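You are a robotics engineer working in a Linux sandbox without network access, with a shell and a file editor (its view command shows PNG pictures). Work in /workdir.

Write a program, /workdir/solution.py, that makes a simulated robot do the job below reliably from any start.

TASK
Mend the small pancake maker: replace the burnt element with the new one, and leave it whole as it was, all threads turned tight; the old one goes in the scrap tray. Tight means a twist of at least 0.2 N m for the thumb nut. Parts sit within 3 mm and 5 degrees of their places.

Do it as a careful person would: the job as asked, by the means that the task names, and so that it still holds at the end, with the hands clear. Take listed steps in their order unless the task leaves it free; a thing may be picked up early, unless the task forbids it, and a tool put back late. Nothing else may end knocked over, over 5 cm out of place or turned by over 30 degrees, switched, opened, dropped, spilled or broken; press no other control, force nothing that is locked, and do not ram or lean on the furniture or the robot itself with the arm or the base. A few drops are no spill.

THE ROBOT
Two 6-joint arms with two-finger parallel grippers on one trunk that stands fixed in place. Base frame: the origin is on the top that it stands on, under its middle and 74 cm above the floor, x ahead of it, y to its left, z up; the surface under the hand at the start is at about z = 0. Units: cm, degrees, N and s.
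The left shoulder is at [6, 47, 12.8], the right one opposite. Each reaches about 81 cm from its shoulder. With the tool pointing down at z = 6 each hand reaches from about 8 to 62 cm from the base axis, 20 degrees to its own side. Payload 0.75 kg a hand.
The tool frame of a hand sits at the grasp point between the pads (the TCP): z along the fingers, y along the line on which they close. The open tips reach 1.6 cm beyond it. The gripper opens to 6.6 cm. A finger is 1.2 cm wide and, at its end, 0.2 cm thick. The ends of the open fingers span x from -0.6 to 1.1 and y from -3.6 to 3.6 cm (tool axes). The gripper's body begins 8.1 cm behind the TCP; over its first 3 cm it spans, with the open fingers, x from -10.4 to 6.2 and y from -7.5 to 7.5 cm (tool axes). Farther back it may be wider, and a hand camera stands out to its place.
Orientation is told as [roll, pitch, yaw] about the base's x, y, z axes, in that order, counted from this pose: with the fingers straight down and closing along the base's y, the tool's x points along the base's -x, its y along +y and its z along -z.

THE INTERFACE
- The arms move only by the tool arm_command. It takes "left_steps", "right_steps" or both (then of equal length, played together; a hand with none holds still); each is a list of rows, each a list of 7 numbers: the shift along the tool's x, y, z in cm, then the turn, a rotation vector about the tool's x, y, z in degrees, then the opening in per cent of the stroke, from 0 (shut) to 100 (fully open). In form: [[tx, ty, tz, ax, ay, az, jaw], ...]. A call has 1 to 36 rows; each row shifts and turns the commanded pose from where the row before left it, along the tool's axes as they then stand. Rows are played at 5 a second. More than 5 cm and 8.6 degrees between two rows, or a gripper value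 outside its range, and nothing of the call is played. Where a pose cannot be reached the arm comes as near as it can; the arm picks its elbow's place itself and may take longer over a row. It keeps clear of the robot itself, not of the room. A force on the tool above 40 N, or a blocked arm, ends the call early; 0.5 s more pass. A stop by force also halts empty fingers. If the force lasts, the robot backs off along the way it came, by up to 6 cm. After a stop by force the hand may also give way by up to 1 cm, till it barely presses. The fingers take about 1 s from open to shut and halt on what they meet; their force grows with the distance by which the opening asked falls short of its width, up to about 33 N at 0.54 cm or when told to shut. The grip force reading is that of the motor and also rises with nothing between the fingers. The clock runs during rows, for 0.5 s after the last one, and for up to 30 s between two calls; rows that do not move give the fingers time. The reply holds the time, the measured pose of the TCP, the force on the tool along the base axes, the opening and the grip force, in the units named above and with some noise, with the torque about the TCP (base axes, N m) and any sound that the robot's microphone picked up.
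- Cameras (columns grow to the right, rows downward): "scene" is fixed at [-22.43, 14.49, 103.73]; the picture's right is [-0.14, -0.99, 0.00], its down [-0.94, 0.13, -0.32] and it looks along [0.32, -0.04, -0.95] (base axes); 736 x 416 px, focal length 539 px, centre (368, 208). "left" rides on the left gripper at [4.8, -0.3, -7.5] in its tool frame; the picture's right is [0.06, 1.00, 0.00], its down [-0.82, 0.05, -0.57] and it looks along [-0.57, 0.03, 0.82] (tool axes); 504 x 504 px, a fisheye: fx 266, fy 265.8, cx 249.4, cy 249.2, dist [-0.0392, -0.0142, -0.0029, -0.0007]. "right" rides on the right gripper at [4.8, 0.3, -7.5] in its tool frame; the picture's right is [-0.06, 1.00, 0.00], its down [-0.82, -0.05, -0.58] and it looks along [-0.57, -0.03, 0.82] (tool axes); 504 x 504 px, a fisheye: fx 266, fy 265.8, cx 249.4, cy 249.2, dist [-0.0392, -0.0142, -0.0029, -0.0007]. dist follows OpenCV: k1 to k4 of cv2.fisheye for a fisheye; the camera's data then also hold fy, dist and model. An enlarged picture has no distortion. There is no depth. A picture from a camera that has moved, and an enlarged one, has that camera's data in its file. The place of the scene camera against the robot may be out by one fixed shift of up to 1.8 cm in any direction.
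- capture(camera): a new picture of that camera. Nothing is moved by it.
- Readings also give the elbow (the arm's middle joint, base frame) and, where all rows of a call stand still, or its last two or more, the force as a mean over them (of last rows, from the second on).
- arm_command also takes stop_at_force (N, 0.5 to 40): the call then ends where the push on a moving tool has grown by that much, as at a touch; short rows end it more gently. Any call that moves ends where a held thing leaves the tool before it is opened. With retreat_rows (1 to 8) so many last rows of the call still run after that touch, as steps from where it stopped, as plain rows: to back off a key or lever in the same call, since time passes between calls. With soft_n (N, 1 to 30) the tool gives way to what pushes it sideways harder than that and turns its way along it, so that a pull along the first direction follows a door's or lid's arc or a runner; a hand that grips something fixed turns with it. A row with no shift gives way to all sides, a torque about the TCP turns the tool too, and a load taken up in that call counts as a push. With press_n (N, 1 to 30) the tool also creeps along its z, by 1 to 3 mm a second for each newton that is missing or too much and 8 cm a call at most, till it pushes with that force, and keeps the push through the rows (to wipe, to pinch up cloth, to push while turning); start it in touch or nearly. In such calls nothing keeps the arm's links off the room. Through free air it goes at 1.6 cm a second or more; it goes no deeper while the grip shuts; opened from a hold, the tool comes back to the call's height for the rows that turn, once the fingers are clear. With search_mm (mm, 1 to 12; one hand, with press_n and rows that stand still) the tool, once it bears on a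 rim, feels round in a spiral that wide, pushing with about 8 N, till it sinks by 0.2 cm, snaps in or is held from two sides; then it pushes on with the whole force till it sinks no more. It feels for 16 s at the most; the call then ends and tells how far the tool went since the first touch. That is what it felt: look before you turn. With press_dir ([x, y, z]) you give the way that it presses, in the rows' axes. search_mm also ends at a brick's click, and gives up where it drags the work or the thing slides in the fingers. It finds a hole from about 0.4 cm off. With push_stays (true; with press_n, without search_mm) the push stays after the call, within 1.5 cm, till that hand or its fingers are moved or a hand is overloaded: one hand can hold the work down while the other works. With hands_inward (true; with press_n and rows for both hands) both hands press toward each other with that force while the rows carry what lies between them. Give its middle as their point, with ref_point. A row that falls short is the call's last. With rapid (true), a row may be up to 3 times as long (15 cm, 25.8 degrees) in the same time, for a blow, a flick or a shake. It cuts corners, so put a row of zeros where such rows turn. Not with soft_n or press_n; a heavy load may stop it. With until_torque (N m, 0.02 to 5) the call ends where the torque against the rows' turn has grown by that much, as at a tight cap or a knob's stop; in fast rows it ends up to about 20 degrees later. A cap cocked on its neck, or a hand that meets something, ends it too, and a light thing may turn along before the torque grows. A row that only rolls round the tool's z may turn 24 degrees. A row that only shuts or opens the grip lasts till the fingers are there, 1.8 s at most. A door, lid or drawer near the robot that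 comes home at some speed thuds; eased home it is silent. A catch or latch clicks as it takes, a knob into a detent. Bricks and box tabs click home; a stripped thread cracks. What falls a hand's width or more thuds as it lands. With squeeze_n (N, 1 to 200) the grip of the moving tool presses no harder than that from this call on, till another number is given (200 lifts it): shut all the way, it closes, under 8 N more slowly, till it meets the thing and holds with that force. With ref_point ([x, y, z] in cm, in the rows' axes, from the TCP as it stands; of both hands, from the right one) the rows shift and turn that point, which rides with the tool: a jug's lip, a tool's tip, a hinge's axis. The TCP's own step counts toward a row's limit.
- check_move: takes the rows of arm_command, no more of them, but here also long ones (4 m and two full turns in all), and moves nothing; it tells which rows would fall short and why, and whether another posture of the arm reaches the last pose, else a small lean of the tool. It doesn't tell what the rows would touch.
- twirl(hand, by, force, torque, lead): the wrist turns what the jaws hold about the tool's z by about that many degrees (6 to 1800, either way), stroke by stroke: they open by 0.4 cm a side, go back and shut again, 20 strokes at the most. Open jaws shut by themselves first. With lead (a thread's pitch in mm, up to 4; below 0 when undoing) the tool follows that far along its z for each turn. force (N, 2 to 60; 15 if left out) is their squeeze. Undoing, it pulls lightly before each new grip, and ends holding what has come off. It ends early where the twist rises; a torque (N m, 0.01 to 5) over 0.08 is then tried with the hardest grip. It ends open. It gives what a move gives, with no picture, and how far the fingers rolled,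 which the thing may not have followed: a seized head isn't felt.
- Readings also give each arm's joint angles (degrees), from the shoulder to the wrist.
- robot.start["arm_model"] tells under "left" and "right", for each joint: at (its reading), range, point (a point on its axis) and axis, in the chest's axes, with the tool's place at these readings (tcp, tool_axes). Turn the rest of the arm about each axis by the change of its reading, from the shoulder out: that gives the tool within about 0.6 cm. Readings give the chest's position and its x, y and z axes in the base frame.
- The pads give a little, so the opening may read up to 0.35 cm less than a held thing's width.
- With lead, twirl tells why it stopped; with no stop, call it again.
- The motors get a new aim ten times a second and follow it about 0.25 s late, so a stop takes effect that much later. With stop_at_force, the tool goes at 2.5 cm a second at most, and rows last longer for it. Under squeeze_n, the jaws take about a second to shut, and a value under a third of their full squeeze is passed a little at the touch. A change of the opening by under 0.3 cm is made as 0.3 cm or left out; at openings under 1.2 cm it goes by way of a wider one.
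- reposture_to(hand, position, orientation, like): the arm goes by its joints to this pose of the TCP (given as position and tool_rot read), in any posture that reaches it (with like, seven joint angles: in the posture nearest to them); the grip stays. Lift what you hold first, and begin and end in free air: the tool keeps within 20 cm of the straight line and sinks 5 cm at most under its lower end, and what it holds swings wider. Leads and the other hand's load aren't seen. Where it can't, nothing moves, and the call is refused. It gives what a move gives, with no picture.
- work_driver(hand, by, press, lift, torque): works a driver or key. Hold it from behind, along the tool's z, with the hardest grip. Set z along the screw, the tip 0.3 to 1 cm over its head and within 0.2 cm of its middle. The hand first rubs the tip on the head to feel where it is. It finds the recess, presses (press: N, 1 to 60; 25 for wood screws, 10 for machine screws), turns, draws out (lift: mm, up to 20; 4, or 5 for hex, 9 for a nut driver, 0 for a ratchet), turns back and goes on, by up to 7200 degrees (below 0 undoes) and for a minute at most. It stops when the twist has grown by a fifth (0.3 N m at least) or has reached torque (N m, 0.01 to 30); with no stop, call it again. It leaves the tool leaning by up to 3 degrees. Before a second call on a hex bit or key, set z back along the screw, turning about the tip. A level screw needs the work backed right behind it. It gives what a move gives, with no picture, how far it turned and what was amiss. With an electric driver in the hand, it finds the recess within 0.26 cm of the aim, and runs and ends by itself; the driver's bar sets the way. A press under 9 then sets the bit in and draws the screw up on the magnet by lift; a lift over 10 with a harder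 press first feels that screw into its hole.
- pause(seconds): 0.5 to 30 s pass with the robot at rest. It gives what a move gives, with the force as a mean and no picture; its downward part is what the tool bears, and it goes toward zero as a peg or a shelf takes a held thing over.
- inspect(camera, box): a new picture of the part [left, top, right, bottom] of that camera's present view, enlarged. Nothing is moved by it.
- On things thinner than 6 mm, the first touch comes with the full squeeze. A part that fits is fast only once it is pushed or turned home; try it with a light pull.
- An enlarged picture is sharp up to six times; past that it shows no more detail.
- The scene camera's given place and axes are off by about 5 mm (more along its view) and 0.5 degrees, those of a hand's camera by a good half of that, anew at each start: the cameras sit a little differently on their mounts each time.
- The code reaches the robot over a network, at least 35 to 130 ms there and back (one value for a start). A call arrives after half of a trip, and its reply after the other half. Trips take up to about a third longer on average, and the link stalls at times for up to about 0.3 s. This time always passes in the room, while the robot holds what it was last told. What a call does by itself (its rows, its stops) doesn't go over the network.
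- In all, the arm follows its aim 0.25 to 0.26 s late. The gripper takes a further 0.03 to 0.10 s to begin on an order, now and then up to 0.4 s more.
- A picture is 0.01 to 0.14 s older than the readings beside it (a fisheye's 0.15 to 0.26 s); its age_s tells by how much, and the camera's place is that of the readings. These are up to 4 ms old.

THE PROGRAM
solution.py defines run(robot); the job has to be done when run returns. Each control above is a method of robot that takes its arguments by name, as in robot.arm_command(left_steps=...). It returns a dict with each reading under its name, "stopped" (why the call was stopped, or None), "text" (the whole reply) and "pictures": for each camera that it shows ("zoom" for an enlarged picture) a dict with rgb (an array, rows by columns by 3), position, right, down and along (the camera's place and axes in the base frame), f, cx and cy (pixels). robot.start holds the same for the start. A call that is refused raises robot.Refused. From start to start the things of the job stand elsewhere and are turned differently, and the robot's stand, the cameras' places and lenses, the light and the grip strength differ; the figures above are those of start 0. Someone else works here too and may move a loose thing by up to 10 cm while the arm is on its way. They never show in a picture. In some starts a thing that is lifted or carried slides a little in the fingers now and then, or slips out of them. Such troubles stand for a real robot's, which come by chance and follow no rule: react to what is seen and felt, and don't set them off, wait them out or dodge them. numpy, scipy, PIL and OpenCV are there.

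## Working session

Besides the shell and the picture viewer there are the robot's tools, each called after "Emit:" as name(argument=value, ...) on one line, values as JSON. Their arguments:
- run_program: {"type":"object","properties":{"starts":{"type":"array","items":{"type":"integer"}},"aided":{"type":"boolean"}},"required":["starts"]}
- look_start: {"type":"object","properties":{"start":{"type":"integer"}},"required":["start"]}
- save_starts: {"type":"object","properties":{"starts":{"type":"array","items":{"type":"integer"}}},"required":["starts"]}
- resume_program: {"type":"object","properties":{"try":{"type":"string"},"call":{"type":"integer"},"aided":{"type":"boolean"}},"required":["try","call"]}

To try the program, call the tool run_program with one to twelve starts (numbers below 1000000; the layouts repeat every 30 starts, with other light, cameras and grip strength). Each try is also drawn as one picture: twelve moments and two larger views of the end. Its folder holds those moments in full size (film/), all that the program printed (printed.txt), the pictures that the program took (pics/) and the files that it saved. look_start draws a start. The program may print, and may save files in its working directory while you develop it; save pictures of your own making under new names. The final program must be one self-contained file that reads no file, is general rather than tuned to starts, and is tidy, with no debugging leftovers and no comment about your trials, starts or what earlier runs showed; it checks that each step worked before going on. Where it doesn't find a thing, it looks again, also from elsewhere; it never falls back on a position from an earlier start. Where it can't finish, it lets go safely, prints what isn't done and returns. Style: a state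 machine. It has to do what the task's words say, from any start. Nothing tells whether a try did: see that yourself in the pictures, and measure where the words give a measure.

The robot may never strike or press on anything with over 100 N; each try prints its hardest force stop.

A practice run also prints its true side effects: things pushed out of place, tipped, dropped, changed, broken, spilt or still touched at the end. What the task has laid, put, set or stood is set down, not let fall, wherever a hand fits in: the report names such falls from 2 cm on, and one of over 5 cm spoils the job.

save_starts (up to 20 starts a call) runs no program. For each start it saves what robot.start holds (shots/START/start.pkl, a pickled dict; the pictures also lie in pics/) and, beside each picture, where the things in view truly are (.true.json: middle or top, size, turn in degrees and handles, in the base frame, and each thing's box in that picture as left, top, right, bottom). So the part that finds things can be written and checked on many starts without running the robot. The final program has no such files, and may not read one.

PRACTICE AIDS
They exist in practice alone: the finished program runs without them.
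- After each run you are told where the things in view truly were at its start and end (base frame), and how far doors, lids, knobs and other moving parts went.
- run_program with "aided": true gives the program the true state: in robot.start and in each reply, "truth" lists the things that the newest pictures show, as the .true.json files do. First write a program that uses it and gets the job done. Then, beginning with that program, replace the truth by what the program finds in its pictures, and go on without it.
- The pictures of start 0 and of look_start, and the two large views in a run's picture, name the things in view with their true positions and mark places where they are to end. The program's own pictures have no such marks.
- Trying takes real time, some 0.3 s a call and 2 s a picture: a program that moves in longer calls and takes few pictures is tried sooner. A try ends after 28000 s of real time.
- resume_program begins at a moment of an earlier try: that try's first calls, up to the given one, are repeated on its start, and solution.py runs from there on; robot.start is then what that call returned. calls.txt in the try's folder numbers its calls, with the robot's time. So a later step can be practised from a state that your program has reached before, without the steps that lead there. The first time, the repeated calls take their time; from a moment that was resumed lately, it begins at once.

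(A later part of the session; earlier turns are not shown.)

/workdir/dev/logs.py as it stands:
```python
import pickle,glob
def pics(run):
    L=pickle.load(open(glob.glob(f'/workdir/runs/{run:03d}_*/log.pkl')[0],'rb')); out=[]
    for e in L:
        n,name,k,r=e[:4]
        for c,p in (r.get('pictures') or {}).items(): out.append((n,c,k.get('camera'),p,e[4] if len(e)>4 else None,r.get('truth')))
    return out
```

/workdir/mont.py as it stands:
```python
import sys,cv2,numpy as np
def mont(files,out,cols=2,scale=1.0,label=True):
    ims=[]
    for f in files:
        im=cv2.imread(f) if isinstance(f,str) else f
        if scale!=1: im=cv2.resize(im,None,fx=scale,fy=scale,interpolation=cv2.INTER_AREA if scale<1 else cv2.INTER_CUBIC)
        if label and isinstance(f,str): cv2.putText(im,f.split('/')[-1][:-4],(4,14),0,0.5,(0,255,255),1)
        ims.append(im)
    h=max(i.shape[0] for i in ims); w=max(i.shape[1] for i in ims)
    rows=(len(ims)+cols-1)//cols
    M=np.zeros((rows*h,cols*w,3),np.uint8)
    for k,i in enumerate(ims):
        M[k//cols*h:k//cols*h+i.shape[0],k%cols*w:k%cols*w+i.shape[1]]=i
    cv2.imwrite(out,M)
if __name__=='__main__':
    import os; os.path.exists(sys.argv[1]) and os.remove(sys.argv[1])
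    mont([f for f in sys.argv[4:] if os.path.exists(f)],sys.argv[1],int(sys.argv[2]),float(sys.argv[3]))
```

View /workdir/pics/m.png

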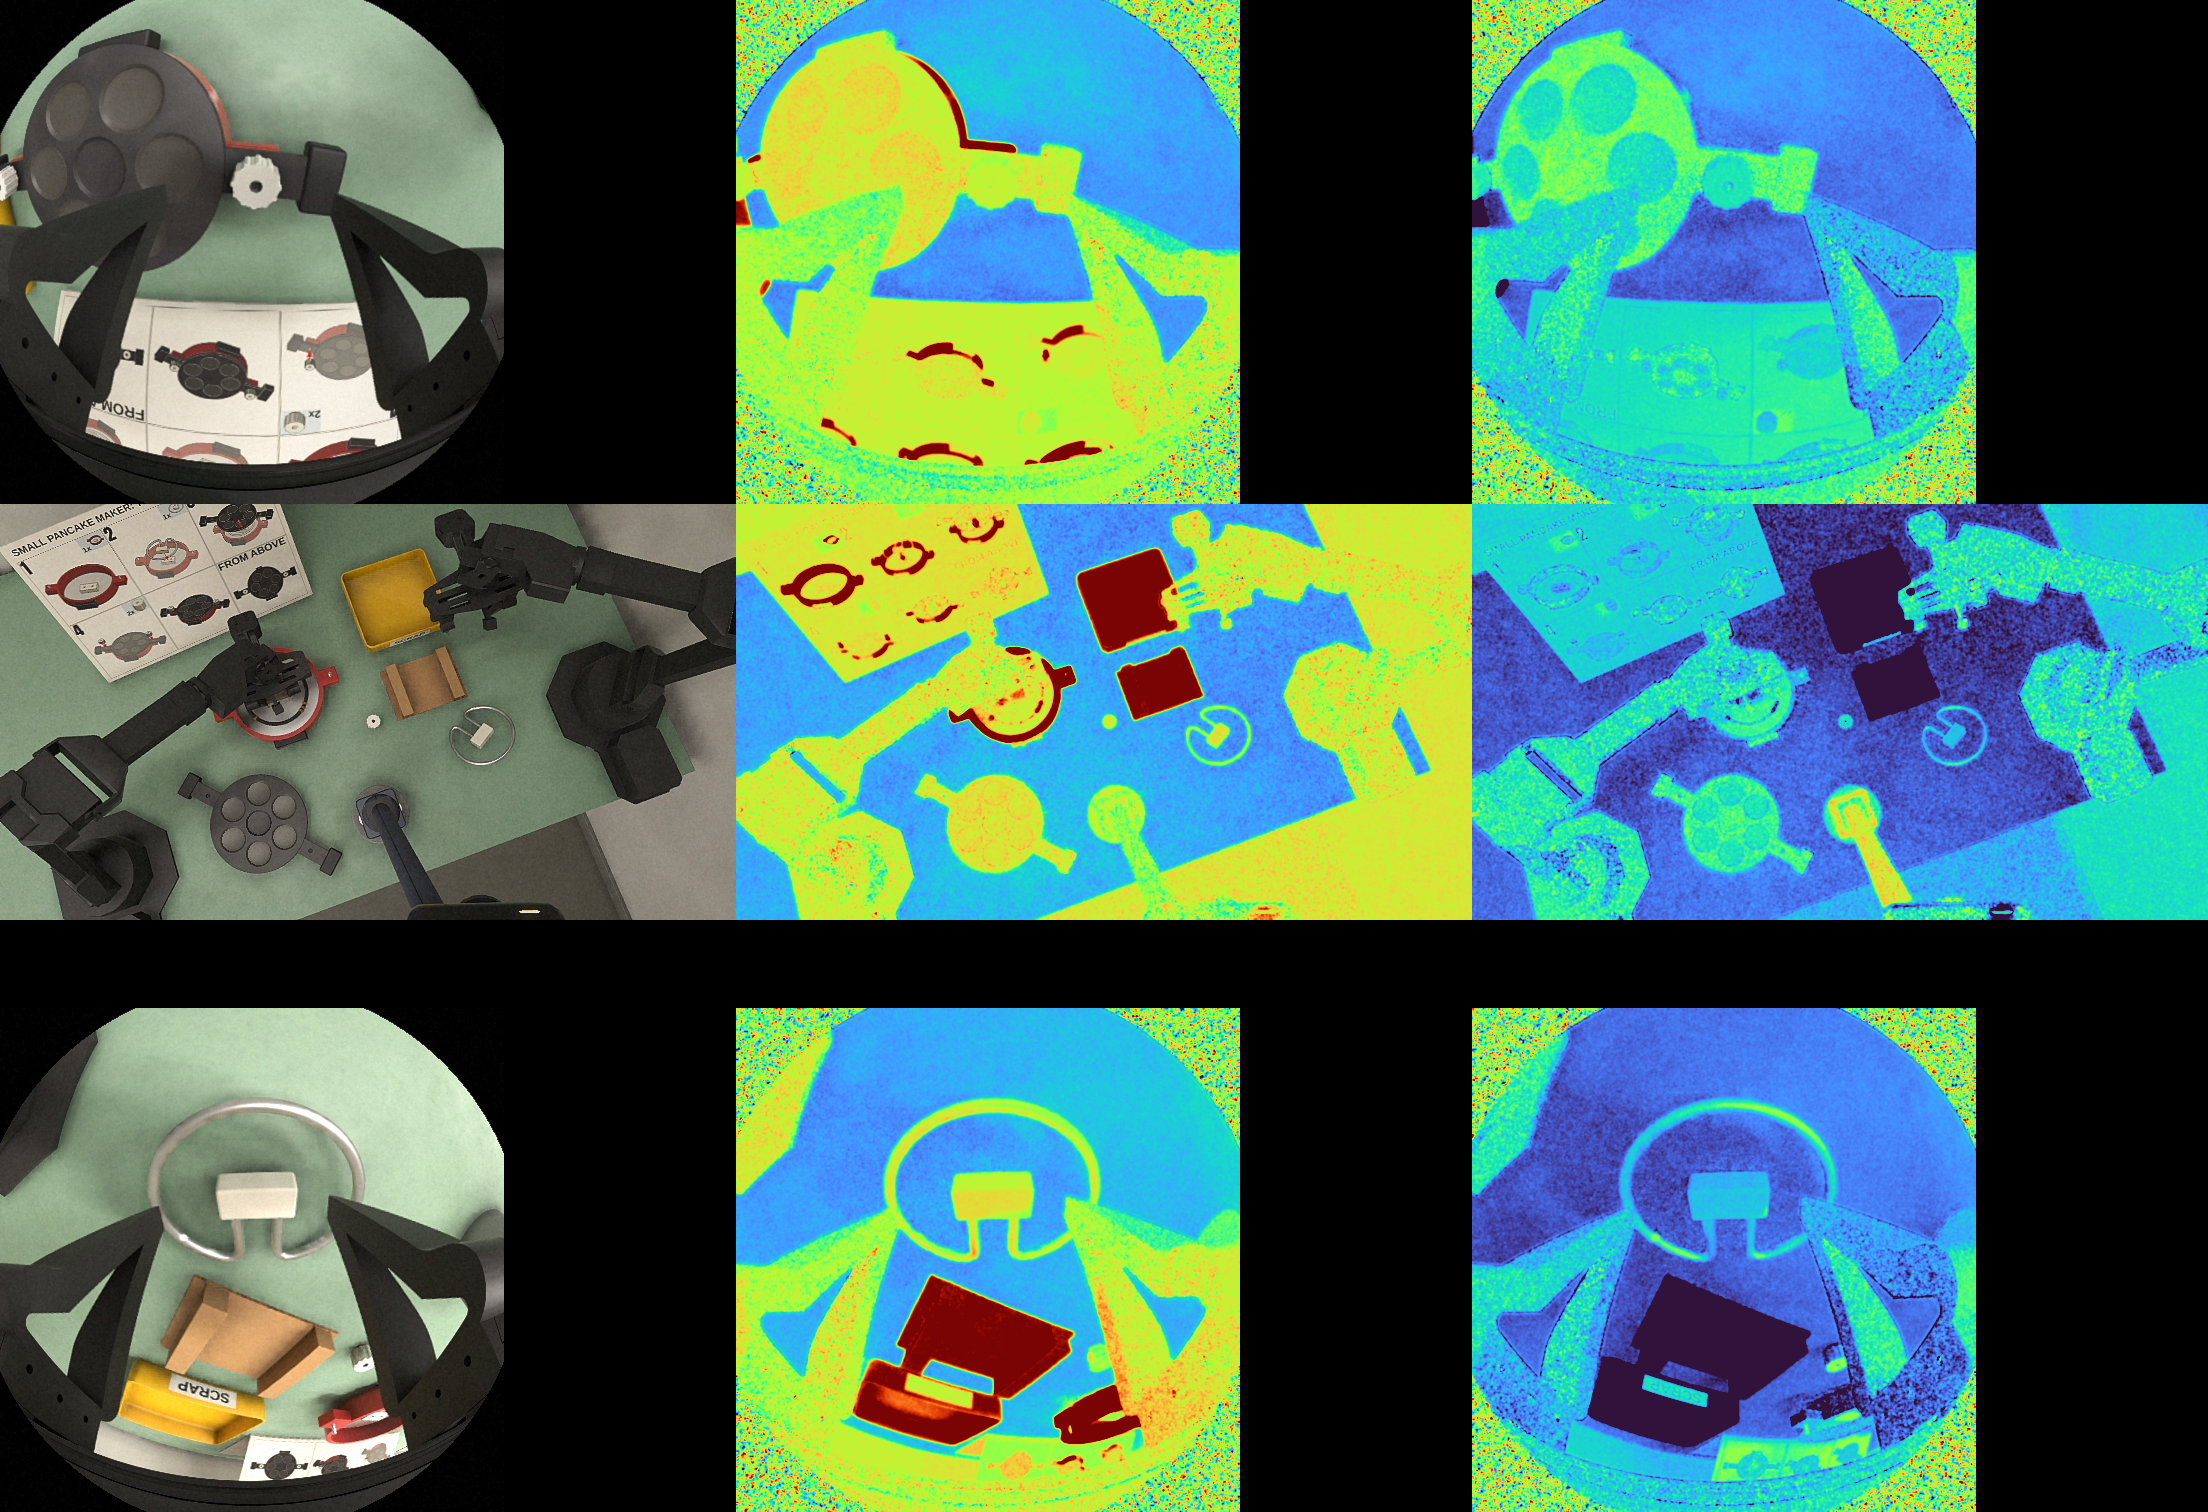

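```bash
cd /workdir; python3 - <<'E'
import sys; sys.path.insert(0,'dev')
import pickle,cv2,numpy as np
from logs import pics
from mont import mont
Q=pics(6); ims=[]
for n,c,cam,p,l,t in Q[-3:]:
    print(n,l['left_opening'])
    im=(255*(p['rgb'][150:400,80:440,::-1]/255.)**.55).astype(np.uint8); im=cv2.resize(im,None,fx=2.5,fy=2.5,interpolation=cv2.INTER_CUBIC); ims.append(im)
p=pickle.load(open('shots/11/start.pkl','rb'))['pictures']['right']
im=(255*(p['rgb'][150:400,80:440,::-1]/255.)**.55).astype(np.uint8); ims.append(cv2.resize(im,None,fx=2.5,fy=2.5,interpolation=cv2.INTER_CUBIC))
mont(ims,'pics/m.png',2)
E
```

```text
Traceback (most recent call last):
  File "<stdin>", line 7, in <module>
KeyError: 'left_opening'
```

View /workdir/pics/m.png

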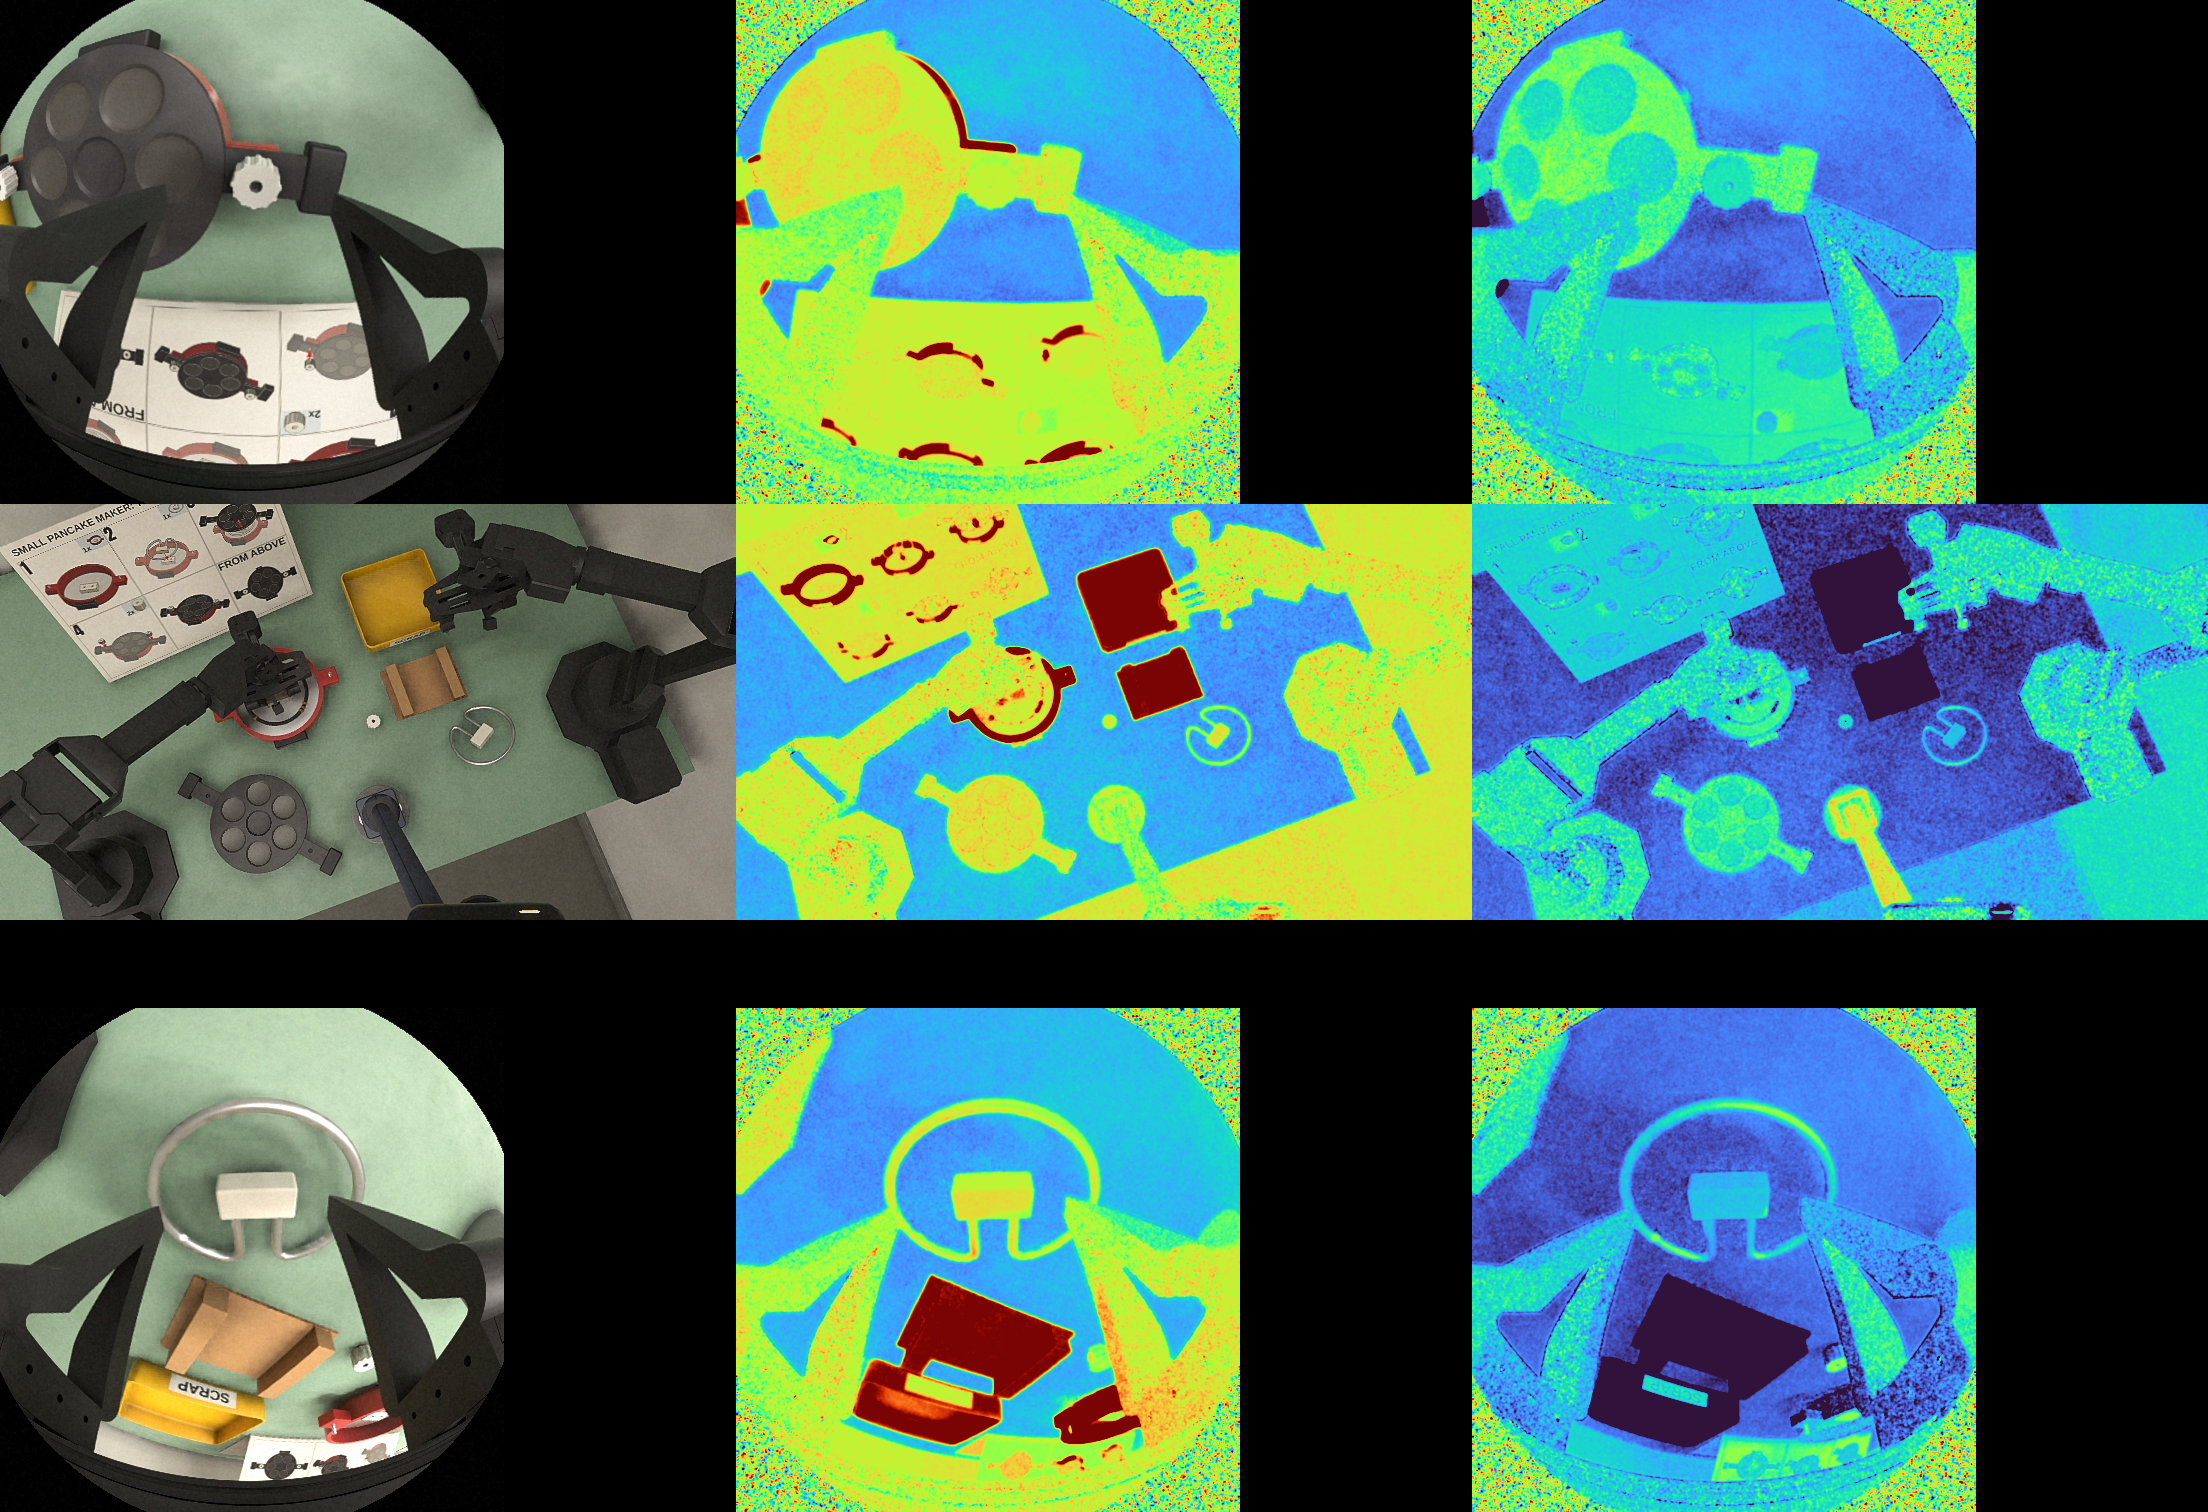

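```bash
cd /workdir; cat > dev/logs.py <<'E'
import pickle,glob
def pics(run):
    L=pickle.load(open(glob.glob(f'/workdir/runs/{run:03d}_*/log.pkl')[0],'rb')); out=[]; last=None
    for e in L:
        n,name,k,r=e[:4]
        if 'left_position' in r: last=r
        elif last is None and len(e)>4: last=e[4]
        for c,p in (r.get('pictures') or {}).items(): out.append((n,c,k.get('camera'),p,last,r.get('truth')))
    return out
E
rm pics/m.png; python3 - <<'E'
import sys; sys.path.insert(0,'dev')
import pickle,cv2,numpy as np
from logs import pics
from mont import mont
Q=pics(6); ims=[]
for n,c,cam,p,l,t in Q[-3:]:
    print(n,l['left_opening'])
    im=(255*(p['rgb'][150:400,80:440,::-1]/255.)**.55).astype(np.uint8); im=cv2.resize(im,None,fx=2,fy=2,interpolation=cv2.INTER_CUBIC); ims.append(im)
p=pickle.load(open('shots/11/start.pkl','rb'))['pictures']['right']
im=(255*(p['rgb'][150:400,80:440,::-1]/255.)**.55).astype(np.uint8); ims.append(cv2.resize(im,None,fx=2,fy=2,interpolation=cv2.INTER_CUBIC))
mont(ims,'pics/m.png',2)
E
```

```text
135 6.6
137 3.29
139 0.0
```

View /workdir/pics/m.png

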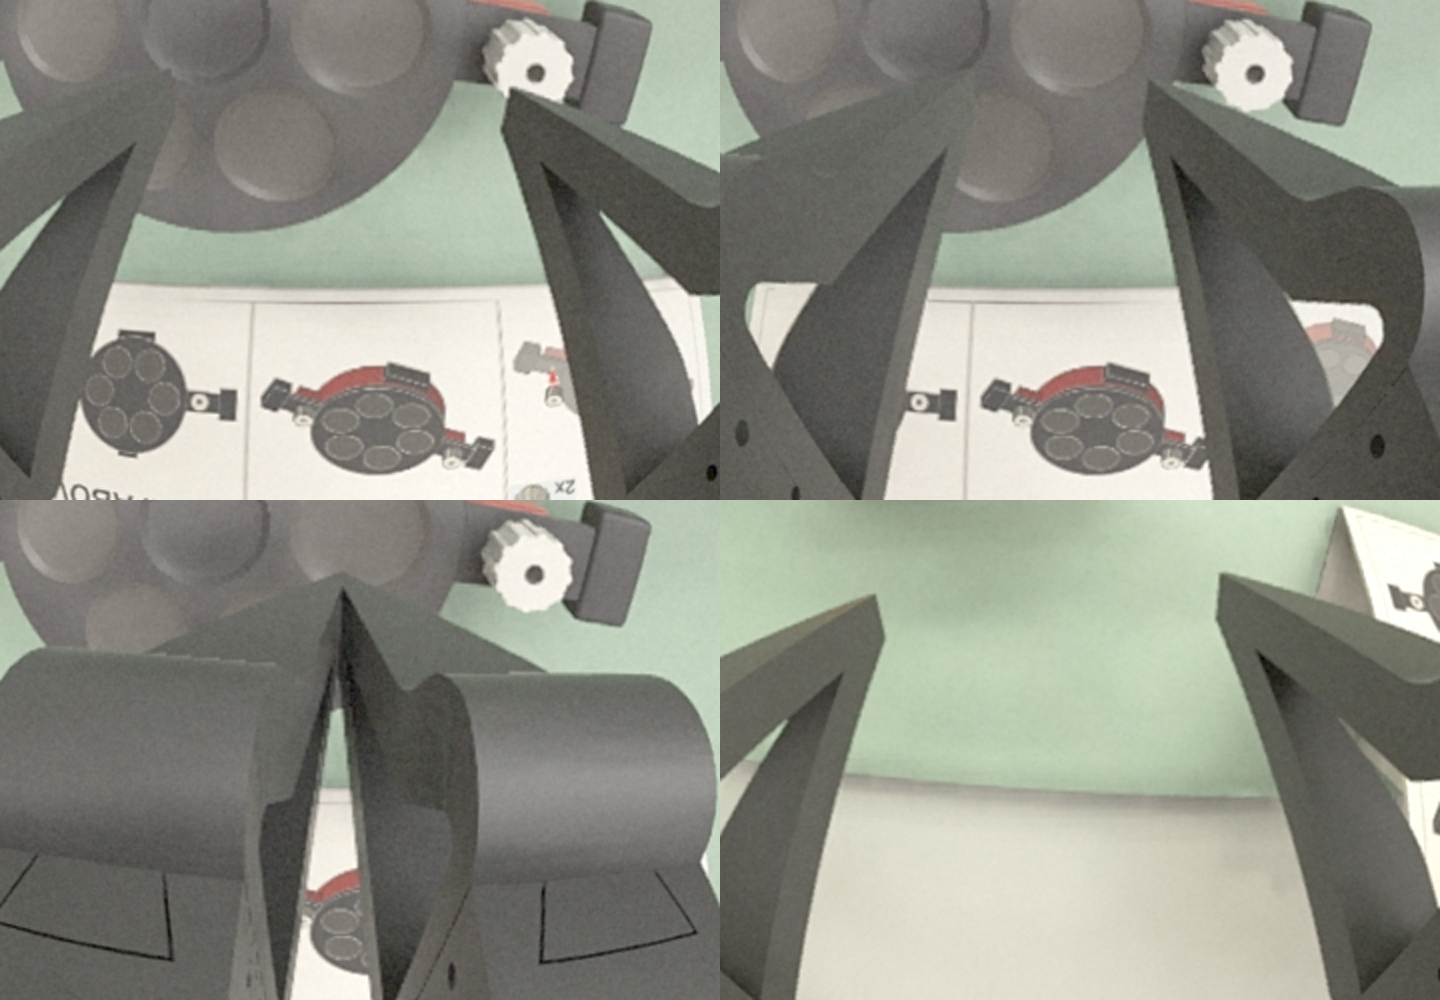

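```bash
cd /workdir; cat > src/p0_head.py <<'E'
"""Mend the small pancake maker: swap the burnt element for the new one.

Lengths are in cm, angles in degrees, poses are 4 x 4 matrices in the base frame.
"""
import math

import cv2
import numpy as np
from scipy.spatial.transform import Rotation

HANDS = ("left", "right")
UP = np.array([0.0, 0.0, 1.0])


# ---------------------------------------------------------------- geometry

def frame(position=(0, 0, 0), axes=None):
    pose = np.eye(4)
    pose[:3, 3] = position
    if axes is not None:
        pose[:3, :3] = axes
    return pose


def turn(vector):
    """The rotation matrix of a rotation vector in degrees."""
    return cv2.Rodrigues(np.radians(np.asarray(vector, float)))[0]


def turn_of(axes):
    """The rotation vector, in degrees, of a rotation matrix."""
    return Rotation.from_matrix(axes).as_rotvec(degrees=True)


def flat(x, y, z=0.0, yaw=0.0):
    return frame((x, y, z), turn((0, 0, yaw)))


def inverse(pose):
    return frame(-pose[:3, :3].T @ pose[:3, 3], pose[:3, :3].T)


def apply(pose, points):
    return np.asarray(points, float) @ pose[:3, :3].T + pose[:3, 3]


def shifted(pose, shift):
    return frame(pose[:3, 3] + shift, pose[:3, :3])


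def unit(vectors):
    return vectors / (np.linalg.norm(vectors, axis=-1, keepdims=True) + 1e-12)


def length(vector):
    return float(np.linalg.norm(vector))


def heading(vector):
    return math.degrees(math.atan2(vector[1], vector[0]))


def yaw_of(pose):
    return heading(pose[:3, 0])


def tilt_of(pose):
    return math.degrees(math.acos(np.clip(pose[2, 2], -1, 1)))


def wrap(angle, period=360.0):
    return (angle + period / 2) % period - period / 2


def swing(start, end):
    """The smallest rotation that takes one direction to another."""
    axis = np.cross(start, end)
    return turn(unit(axis) * math.degrees(math.atan2(length(axis), np.dot(start, end))))


def ramp(values, low, high):
    return np.clip((values - low) / (high - low), 0, 1)
E
cat > src/p1_view.py <<'E'


# ---------------------------------------------------------------- pictures

class View:
    """One picture, with its lens, its place and maps of what each pixel looks like."""

    def __init__(self, shot, table_colour=None):
        left, _, right = np.linalg.svd(np.column_stack([shot["right"], shot["down"], shot["along"]]))
        self.pose = frame(shot["position"], left @ right)
        self.focal = np.array([shot["f"], shot.get("fy", shot["f"])])
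        self.centre = np.array([shot["cx"], shot["cy"]])
        self.lens = shot["dist"] if shot.get("model") == "fisheye" else None
        self.rgb = cv2.GaussianBlur(shot["rgb"].astype(np.float32), (0, 0), 0.7) + 6
        self.valid = np.ones(self.rgb.shape[:2], np.uint8)
        if self.lens is not None:
            rows, cols = np.indices(self.valid.shape)
            self.valid[np.hypot(cols - self.centre[0], rows - self.centre[1]) > 0.98 * shot["f"]] = 0
        self.valid[:3] = self.valid[-3:] = self.valid[:, :3] = self.valid[:, -3:] = 0
        self.table_colour = self.commonest_green() if table_colour is None else table_colour
        self.maps = self.classify()

    def commonest_green(self):
        """The table's colour, which serves as the white balance."""
        rgb = self.rgb[self.valid > 0][::5]
        rgb = rgb[(rgb[:, 1] > 70) & (rgb.max(axis=1) < 245)]
        chroma = np.log(rgb[:, [0, 2]] / rgb[:, [1]])
        green = (chroma.sum(axis=1) < -0.24) & (chroma[:, 0] < 0.08) & (chroma[:, 1] > -0.5)
        near = np.abs(chroma - np.median(chroma[green], axis=0)).max(axis=1) < 0.06
        return np.median(rgb[near], axis=0)

    def classify(self):
        ratio = self.rgb / self.table_colour.astype(np.float32)
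        warm, blue = np.log(ratio[..., 0] / ratio[..., 1]), np.log(ratio[..., 2] / ratio[..., 1])
        table = ramp(np.abs(warm), 0.14, 0.05)
        light = ratio.mean(axis=2)
        sure = (table > 0.9) & (self.valid > 0)
        if sure.sum() > 3000:
            light /= np.median(light[sure])
        grey = ramp(warm, 0.04, 0.15) * ramp(warm, 0.38, 0.27) * ramp(blue, -0.12, -0.02)
        red = ramp(warm, 0.28, 0.6) * ramp(blue, -0.2, -0.08)
        return {"table": table, "thing": 1 - table, "grey": grey, "red": red,
                "yellow": ramp(blue, -0.45, -0.7) * ramp(warm, 0.15, 0.3),
                "dark": np.maximum(grey * ramp(light, 1.05, 0.65), ramp(light, 0.45, 0.3) * (1 - red)),
                "pale": np.maximum(grey * ramp(light, 0.5, 0.95), ramp(light, 1.35, 1.6) * ramp(blue, -0.2, -0.1))}

    def pixels(self, points):
        """Where points, given in the camera's axes, lie in the picture."""
        if self.lens is None:
            return points[..., :2] / np.maximum(points[..., 2:], 1e-3) * self.focal + self.centre
        radius = np.hypot(points[..., 0], points[..., 1]) + 1e-9
        angle = np.minimum(np.arctan2(radius, points[..., 2]), 1.5)
        bent = angle * (1 + sum(k * angle ** (2 * i + 2) for i, k in enumerate(self.lens)))
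        return points[..., :2] * (bent / radius)[..., None] * self.focal + self.centre

    def project(self, points):
        return self.pixels(apply(inverse(self.pose), points))

    @staticmethod
    def read(image, pixels):
        """The picture's or a map's values at an array of pixels; zero outside."""
        grid = np.ascontiguousarray(pixels.reshape(-1, pixels.shape[-2], 2), np.float32)
        values = cv2.remap(image, grid, None, cv2.INTER_LINEAR)
        return values.reshape(pixels.shape[:-1] + image.shape[2:])


# ---------------------------------------------------------------- models of the parts

def along_path(corners, step):
    """Evenly spread points on a path of straight pieces, and the path's direction at each."""
    corners = np.asarray(corners, float)
    ends = np.r_[0, np.cumsum(np.linalg.norm(np.diff(corners, axis=0), axis=1))]
    count = max(1, round(ends[-1] / step))
    places = (np.arange(count) + 0.5) * ends[-1] / count
    points = np.column_stack([np.interp(places, ends, corners[:, i]) for i in range(3)])
    return points, unit(np.diff(corners, axis=0))[np.searchsorted(ends, places) - 1]


def arc(x, y, z, radius, start=0.0, end=360.0):
    angles = np.radians(np.linspace(start, end, 73))
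    return np.column_stack([x + radius * np.cos(angles), y + radius * np.sin(angles), np.full(73, z)])


def slab(eye, rays, low, high):
    """Where rays enter and leave the space between two values, axis by axis."""
    rays = np.where(np.abs(rays) < 1e-9, 1e-9, rays)
    first, second = (low - eye) / rays, (high - eye) / rays
    return np.minimum(first, second), np.maximum(first, second)


class Box:
    def __init__(self, look, x, y, size, heights, fillet=0.0, step=0.35):
        self.look, self.fillet = look, fillet
        self.low = np.array([x - size[0] / 2, y - size[1] / 2, heights[0]]) + fillet
        self.high = np.array([x + size[0] / 2, y + size[1] / 2, heights[1]]) - fillet
        ends = np.array([self.low, self.high])
        corners = [(i, j, k) for i in (0, 1) for j in (0, 1) for k in (0, 1)]
        self.lines = [along_path([ends[a, (0, 1, 2)], ends[b, (0, 1, 2)]], step) for a in corners for b in corners
                      if a < b and np.abs(np.subtract(a, b)).sum() == 1]

    def edges(self, eye):
        return self.lines

    def hit(self, eye, rays):
        enter, leave = slab(eye, rays, self.low + 0.01, self.high - 0.01)
        enter, leave = enter.max(axis=1), leave.min(axis=1)
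        return np.where((enter < leave) & (enter > 0), enter, np.inf)


class Drum:
    """An upright cylinder, hollow if it has a bore."""

    def __init__(self, look, x, y, radius, heights, bore=0.0, step=0.5):
        self.look, self.fillet, self.step = look, 0.0, step
        self.middle, self.radius, self.heights, self.bore = np.array([x, y]), radius, heights, bore
        self.lines = [along_path(arc(x, y, z, r), min(step, r / 2)) for z in heights for r in (radius, bore) if r]

    def edges(self, eye):
        toward = eye[:2] - self.middle
        spread = math.acos(min(1.0, self.radius / (length(toward) + 1e-9)))
        angles = math.atan2(toward[1], toward[0]) + np.array([-spread, spread])
        feet = self.middle + self.radius * np.column_stack([np.cos(angles), np.sin(angles)])
        return self.lines + [along_path([[*foot, z] for z in self.heights], self.step) for foot in feet]

    def within(self, eye, rays, radius):
        offset = eye[:2] - self.middle
        square = (rays[:, :2] ** 2).sum(axis=1) + 1e-12
        middle = -(rays[:, :2] @ offset) / square
        reach = middle ** 2 - (offset @ offset - radius ** 2) / square
        half = np.sign(reach) * np.sqrt(np.abs(reach))
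        return middle - half, middle + half

    def hit(self, eye, rays):
        top, bottom = slab(eye[2], rays[:, 2], self.heights[0] + 0.01, self.heights[1] - 0.01)
        enter, leave = self.within(eye, rays, self.radius - 0.015)
        enter, leave = np.maximum(enter, top), np.minimum(leave, bottom)
        if self.bore:
            near, far = self.within(eye, rays, self.bore + 0.015)
            enter = np.where((near < enter) & (enter < far), far, enter)
        return np.where((enter < leave) & (enter > 0), enter, np.inf)


class Tube:
    def __init__(self, look, path, radius, step=0.5):
        self.look, self.fillet = look, radius
        self.lines = [along_path(path, step)]

    def edges(self, eye):
        return self.lines

    def hit(self, eye, rays):
        offsets = self.lines[0][0] - eye
        depth = rays @ offsets.T
        inside = (offsets ** 2).sum(axis=1) - depth ** 2 < (1.2 * self.fillet) ** 2
        return np.where(inside, depth + 2 * self.fillet, np.inf).min(axis=1)


def first_hit(bodies, eye, rays):
    """How far each ray gets, and the look of what it meets; bodies are pairs of solids and a pose."""
    depths, looks = [np.full(len(rays), 1e6)], [""]
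    for solids, pose in bodies:
        local_eye, local_rays = apply(inverse(pose), eye), rays @ pose[:3, :3]
        depths += [solid.hit(local_eye, local_rays) for solid in solids]
        looks += [solid.look for solid in solids]
    return np.min(depths, axis=0), np.array(looks)[np.argmin(depths, axis=0)]


def outline(view, solids, pose, others=()):
    """The part's visible edges: points and outward directions in its own axes, and their looks."""
    eye = apply(inverse(pose), view.pose[:3, 3])
    pieces = [(*line, solid) for solid in solids if solid.look for line in solid.edges(eye)]
    points, tangents = (np.vstack([piece[i] for piece in pieces] * 2) for i in (0, 1))
    looks = np.array([piece[2].look for piece in pieces for _ in piece[0]] * 2)
    fillets = np.array([piece[2].fillet for piece in pieces for _ in piece[0]] * 2)[:, None]
    tangents[len(points) // 2:] *= -1
    outward = unit(np.cross(tangents, points - eye))
    distance = np.linalg.norm(points - eye, axis=1)
    bodies = [(solids, np.eye(4))] + [(s, inverse(pose) @ p) for s, p in others]
    margin = 0.008 * distance[:, None]
    seen = first_hit(bodies, eye, unit(points - eye))[0] > distance - 0.05
    seen &= first_hit(bodies, eye, unit(points - 0.5 * margin * outward * (fillets == 0) - eye))[1] == looks \
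        if not fillets.any() else (first_hit(bodies, eye, unit(points - 0.5 * margin * outward - eye))[1] == looks)
    depth, beyond = first_hit(bodies, eye, unit(points + (fillets * 1.25 + margin) * outward - eye))
    seen &= (beyond != looks) & (depth > distance - 1.0)
    return (points + fillets * outward)[seen], outward[seen], looks[seen]


def find_edges(view, pixels, normals, looks, reach):
    """For each point the offset along its normal at which its look ends, and how clearly it does."""
    offsets = np.arange(-reach - 2, reach + 2.1, 0.5)
    lines = pixels[:, None] + offsets[:, None] * normals[:, None]
    share = np.zeros(lines.shape[:2], np.float32)
    for look in set(looks):
        share[looks == look] = view.read(view.maps[look], lines[looks == look])
    colours = view.read(view.rgb, lines)
    usable = view.read(view.valid, lines) > 0
    slope = np.linalg.norm(colours[:, 5:-3] - colours[:, 3:-5], axis=2)
    drop = np.maximum(share[:, :-8] - share[:, 8:], 0) * usable[:, :-8] * usable[:, 8:]
    score = drop * np.sqrt(slope) * (1 - 0.5 * (offsets[4:-4] / reach) ** 2)
    best = np.clip(score.argmax(axis=1), 2, score.shape[1] - 3)
    rows = np.arange(len(best))[:, None]
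    window = best[:, None] + np.arange(-2, 3)
    weights = slope[rows, window] ** 3 + 1e-6
    found = (offsets[4:-4][window] * weights).sum(axis=1) / weights.sum(axis=1)
    return found, drop[rows[:, 0], best], usable[:, len(offsets) // 2]


class Fit:
    """A part's pose as fitted to pictures, with the share of its visible outline that was matched."""

    def __init__(self, pose, share, count, spread):
        self.pose, self.share, self.count, self.spread = pose, share, count, spread


def fit(views, model, guess, slack, reaches=(12, 8, 5, 3, 2.5), others=(), pivot=(0, 0, 0)):
    """Moves a model from a guessed pose until its outline lies on the edges in the pictures.

    slack holds how far the pose may be off: three shifts and three turns about the pivot, in its own axes.
    """
    slack, change = np.asarray(slack, float), np.zeros(6)
    to_pivot = frame(pivot)

    def posed(values):
        return guess @ to_pivot @ frame(values[:3], turn(values[3:])) @ inverse(to_pivot)

    share, count, spread = 0.0, 0, slack
    for reach in reaches:
        matches, in_view = [], 0
        for view in views:
            pose = posed(change)
            points, outward, looks = model(view, pose) if callable(model) else outline(view, model, pose, others)
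            if not len(points):
                continue
            pixels = view.project(apply(pose, points))
            normals = unit(view.project(apply(pose, points + 0.02 * outward)) - pixels)
            found, clarity, usable = find_edges(view, pixels, normals, looks, reach)
            good = clarity > 0.25
            in_view += usable.sum()
            matches.append((view, points[good], (pixels + found[:, None] * normals)[good], normals[good],
                            np.minimum(clarity[good], 0.7) / 0.7))
        if sum(len(match[1]) for match in matches) < 8:
            return Fit(posed(change), 0.0, 0, slack)

        def misses(values):
            at = posed(values)
            return np.concatenate([((v.project(apply(at, p)) - q) * n).sum(axis=1) for v, p, q, n, _ in matches])

        clarity = np.concatenate([match[4] for match in matches])
        miss = misses(change)
        slopes = np.column_stack([(misses(change + 0.01 * axis) - miss) / 0.01 for axis in np.eye(6)])
        step = np.zeros(6)
        for scale in np.geomspace(reach, max(0.7, reach / 5), 6):
            weights = clarity / (1 + ((miss + slopes @ step) / scale) ** 2) ** 2 / (2 * max(1.0, reach / 3)) ** 2
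            normal = slopes.T @ (weights[:, None] * slopes) + np.diag(slack ** -2)
            step = -np.linalg.solve(normal, slopes.T @ (weights * miss) + change / slack ** 2)
        change = change + step
        count = int((np.abs(miss + slopes @ step) < 1.3).sum())
        share, spread = count / max(in_view, 1), np.sqrt(np.diag(np.linalg.inv(normal)))
    return Fit(posed(change), share, count, spread)
E
cat > dev/vis.py <<'E'
import sys,glob
for f in sorted(glob.glob('/workdir/src/p[012]_*.py')): exec(compile(open(f).read(),f,'exec'))
sys.path.insert(0,'/workdir'); sys.path.insert(0,'/workdir/dev')
from mont import mont
from logs import pics
import pickle,json
np.set_printoptions(precision=2,suppress=True,linewidth=200)
def tool_pose(r,h): return frame(r[h+'_position'],Rotation.from_euler('xyz',r[h+'_tool_rot'],degrees=True).as_matrix()@np.diag([-1.,1,-1]))
def draw(view,items,k=2,crop=None,im=None):
    im=cv2.resize(np.clip(view.rgb-6,0,255).astype(np.uint8)[...,::-1]*(0.6+0.4*(view.valid[...,None]>0)).astype(np.float32),None,fx=k,fy=k,interpolation=cv2.INTER_CUBIC).clip(0,255).astype(np.uint8)
    allp=[]
    for model,pose,*o in items:
        P,O,L=model(view,pose) if callable(model) else outline(view,model,pose,o[0] if o else ())
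        if not len(P): continue
        px=view.project(apply(pose,P)); n=unit(view.project(apply(pose,P+.02*O))-px); f,c,u=find_edges(view,px,n,L,2.5)
        for p,ff,cc,uu in zip(px,f,c,u):
            if uu: cv2.circle(im,tuple(int(v) for v in ((p+.5)*k-.5)*16),16,(0,255,0) if cc>.25 and abs(ff)<1.3 else (255,0,255),-1,cv2.LINE_AA,4); allp.append(p)
    if crop and allp:
        c=(np.min(allp,0)+np.max(allp,0))/2*k; im=cv2.copyMakeBorder(im,crop,crop,crop,crop,0); x,y=(c+crop/2).astype(int); im=im[y:y+crop,x:x+crop]
    return np.ascontiguousarray(im)
E
cat > /tmp/f1.py <<'E'
exec(open('/workdir/dev/vis.py').read())
from scipy.optimize import least_squares
D=[]
for s in range(30):
    d=pickle.load(open(f'/workdir/shots/{s}/start.pkl','rb'))
    for h in HANDS: D.append((View(d['pictures'][h]),tool_pose(d,h),d[h+'_opening'],s,h))
for n,c,cam,p,l,t in pics(6)[-2:-1]: D.append((View(p),tool_pose(l,'left'),l['left_opening'],18,'left'))
def lines(g,w):
    P=[];O=[]
    for s in(1,-1):
        A=[g[0],s*(w+g[1]),g[2]];B=[g[3],s*(w+g[4]),g[2]];U=[g[5],s*(w+g[6]),-1.5];Dd=[g[7],s*(w+g[8]),-2.5]
        for a,b,n,r in((U,A,12,(0,.95)),(A,B,6,(.15,.85)),(B,Dd,14,(.05,1))):
            a,b=np.array(a),np.array(b); u=np.linspace(*r,n)[:,None]; p=a+(b-a)*u; P.append(p); O.append(s*unit(np.cross(b-a,p-[4.8,0,-7.5])))
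    P=np.vstack(P); return P,np.vstack(O),np.array(['dark']*len(P))
g=np.array([.6,0,1.6,-.6,0,1.2,1.5,-1.2,.3])
offs=[np.eye(4)]*len(D)
for it in range(5):
    M=[]
    for i,(v,T,op,s,h) in enumerate(D):
        m=lambda view,pose: lines(g,op/2)
        F=fit([v],m,T,[.3,.3,.3,.3,.3,.3],(16,10,6,3) if it<2 else (10,6,3,2.5),pivot=(4.8,0,-7.5)); offs[i]=inverse(T)@F.pose
        P,O,L=m(0,0); px=v.project(apply(F.pose,P)); n=unit(v.project(apply(F.pose,P+.02*O))-px); f,c,u=find_edges(v,px,n,L,[16,8,4,3,3][it]); M.append((px+f[:,None]*n,n,c>.4,F))
    def res(x):
        r=[(x[:9]-[.6,0,1.6,-.6,0,1.2,1.5,-1.2,.3])/[.1,.1,.05,.1,.1,2,2,2,2]]
        return r
    # linearised: eliminate the poses
    Hs=np.diag(np.array([.2,.2,.05,.2,.2,2,2,2,2.])**-2.); b=Hs@(g-[.6,0,1.6,-.6,0,1.2,1.5,-1.2,.3])
    for (v,T,op,s,h),(q,n,ok,F),o in zip(D,M,offs):
        pv=frame((4.8,0,-7.5)); oo=inverse(pv)@o@pv; x0=np.r_[g,oo[:3,3],turn_of(oo[:3,:3])]
        f=lambda x:((v.project(apply(T@pv@frame(x[9:12],turn(x[12:]))@inverse(pv),lines(x[:9],op/2)[0]))-q)*n).sum(1)[ok]
        r=f(x0); J=np.column_stack([(f(x0+1e-3*e)-r)/1e-3 for e in np.eye(15)]); w=1/(1+(r/[8,3,1,1,1][it])**2)**2
        A=J.T@(w[:,None]*J); bb=J.T@(w*r); A[9:,9:]+=np.eye(6)/.25**2; bb[9:]+=x0[9:]/.25**2
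        K=A[:9,9:]@np.linalg.inv(A[9:,9:]); Hs+=A[:9,:9]-K@A[9:,:9]; b+=bb[:9]-K@bb[9:]
    g=g-np.linalg.solve(Hs,b); print(g,np.mean([m[3].share for m in M]))
O=np.array([np.r_[o[:3,3],turn_of(o[:3,:3])] for o in offs]); print(O.mean(0),O.std(0)); print(O[36:38],O[-1]); print(np.array([m[3].share for m in M])); print(M[0][3].spread)
mont([draw(D[i][0],[(lambda a,b:lines(g,D[i][2]/2),M[i][3].pose)],2)[280:800,150:860] for i in (23,36,57,60)],'/workdir/pics/m.png',2)
E
rm pics/m.png; python3 /tmp/f1.py
```

```text
[ 0.39  0.02  1.61 -0.57 -0.11  0.94  2.75 -1.62  0.3 ] 0.012295081967213115
[ 0.37 -0.    1.6  -0.56 -0.12  1.28  1.56 -0.41 -0.48] 0.005122950819672131
[ 0.43 -0.05  1.6  -0.56 -0.09  1.36  1.27 -0.51 -0.45] 0.008452868852459017
[ 0.44 -0.12  1.6  -0.57 -0.07  1.37  1.4   0.01 -0.74] 0.010758196721311475
[ 0.45 -0.18  1.6  -0.59 -0.05  1.52  1.08  0.05 -0.77] 0.013575819672131147
[ 0.01 -0.    0.01 -0.    0.    0.  ] [0.04 0.06 0.02 0.01 0.01 0.01]
[[0. 0. 0. 0. 0. 0.]
 [0. 0. 0. 0. 0. 0.]] [ 0.03 -0.1   0.03  0.01  0.01  0.01]
[0.   0.   0.   0.   0.   0.   0.   0.   0.   0.   0.   0.   0.   0.   0.   0.   0.   0.   0.09 0.   0.   0.23 0.   0.   0.   0.   0.   0.   0.   0.   0.   0.   0.   0.   0.   0.05 0.   0.   0.
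 0.   0.11 0.   0.   0.   0.   0.   0.   0.   0.   0.   0.   0.   0.09 0.   0.   0.   0.   0.25 0.   0.   0.  ]
[0.3 0.3 0.3 0.3 0.3 0.3]
```

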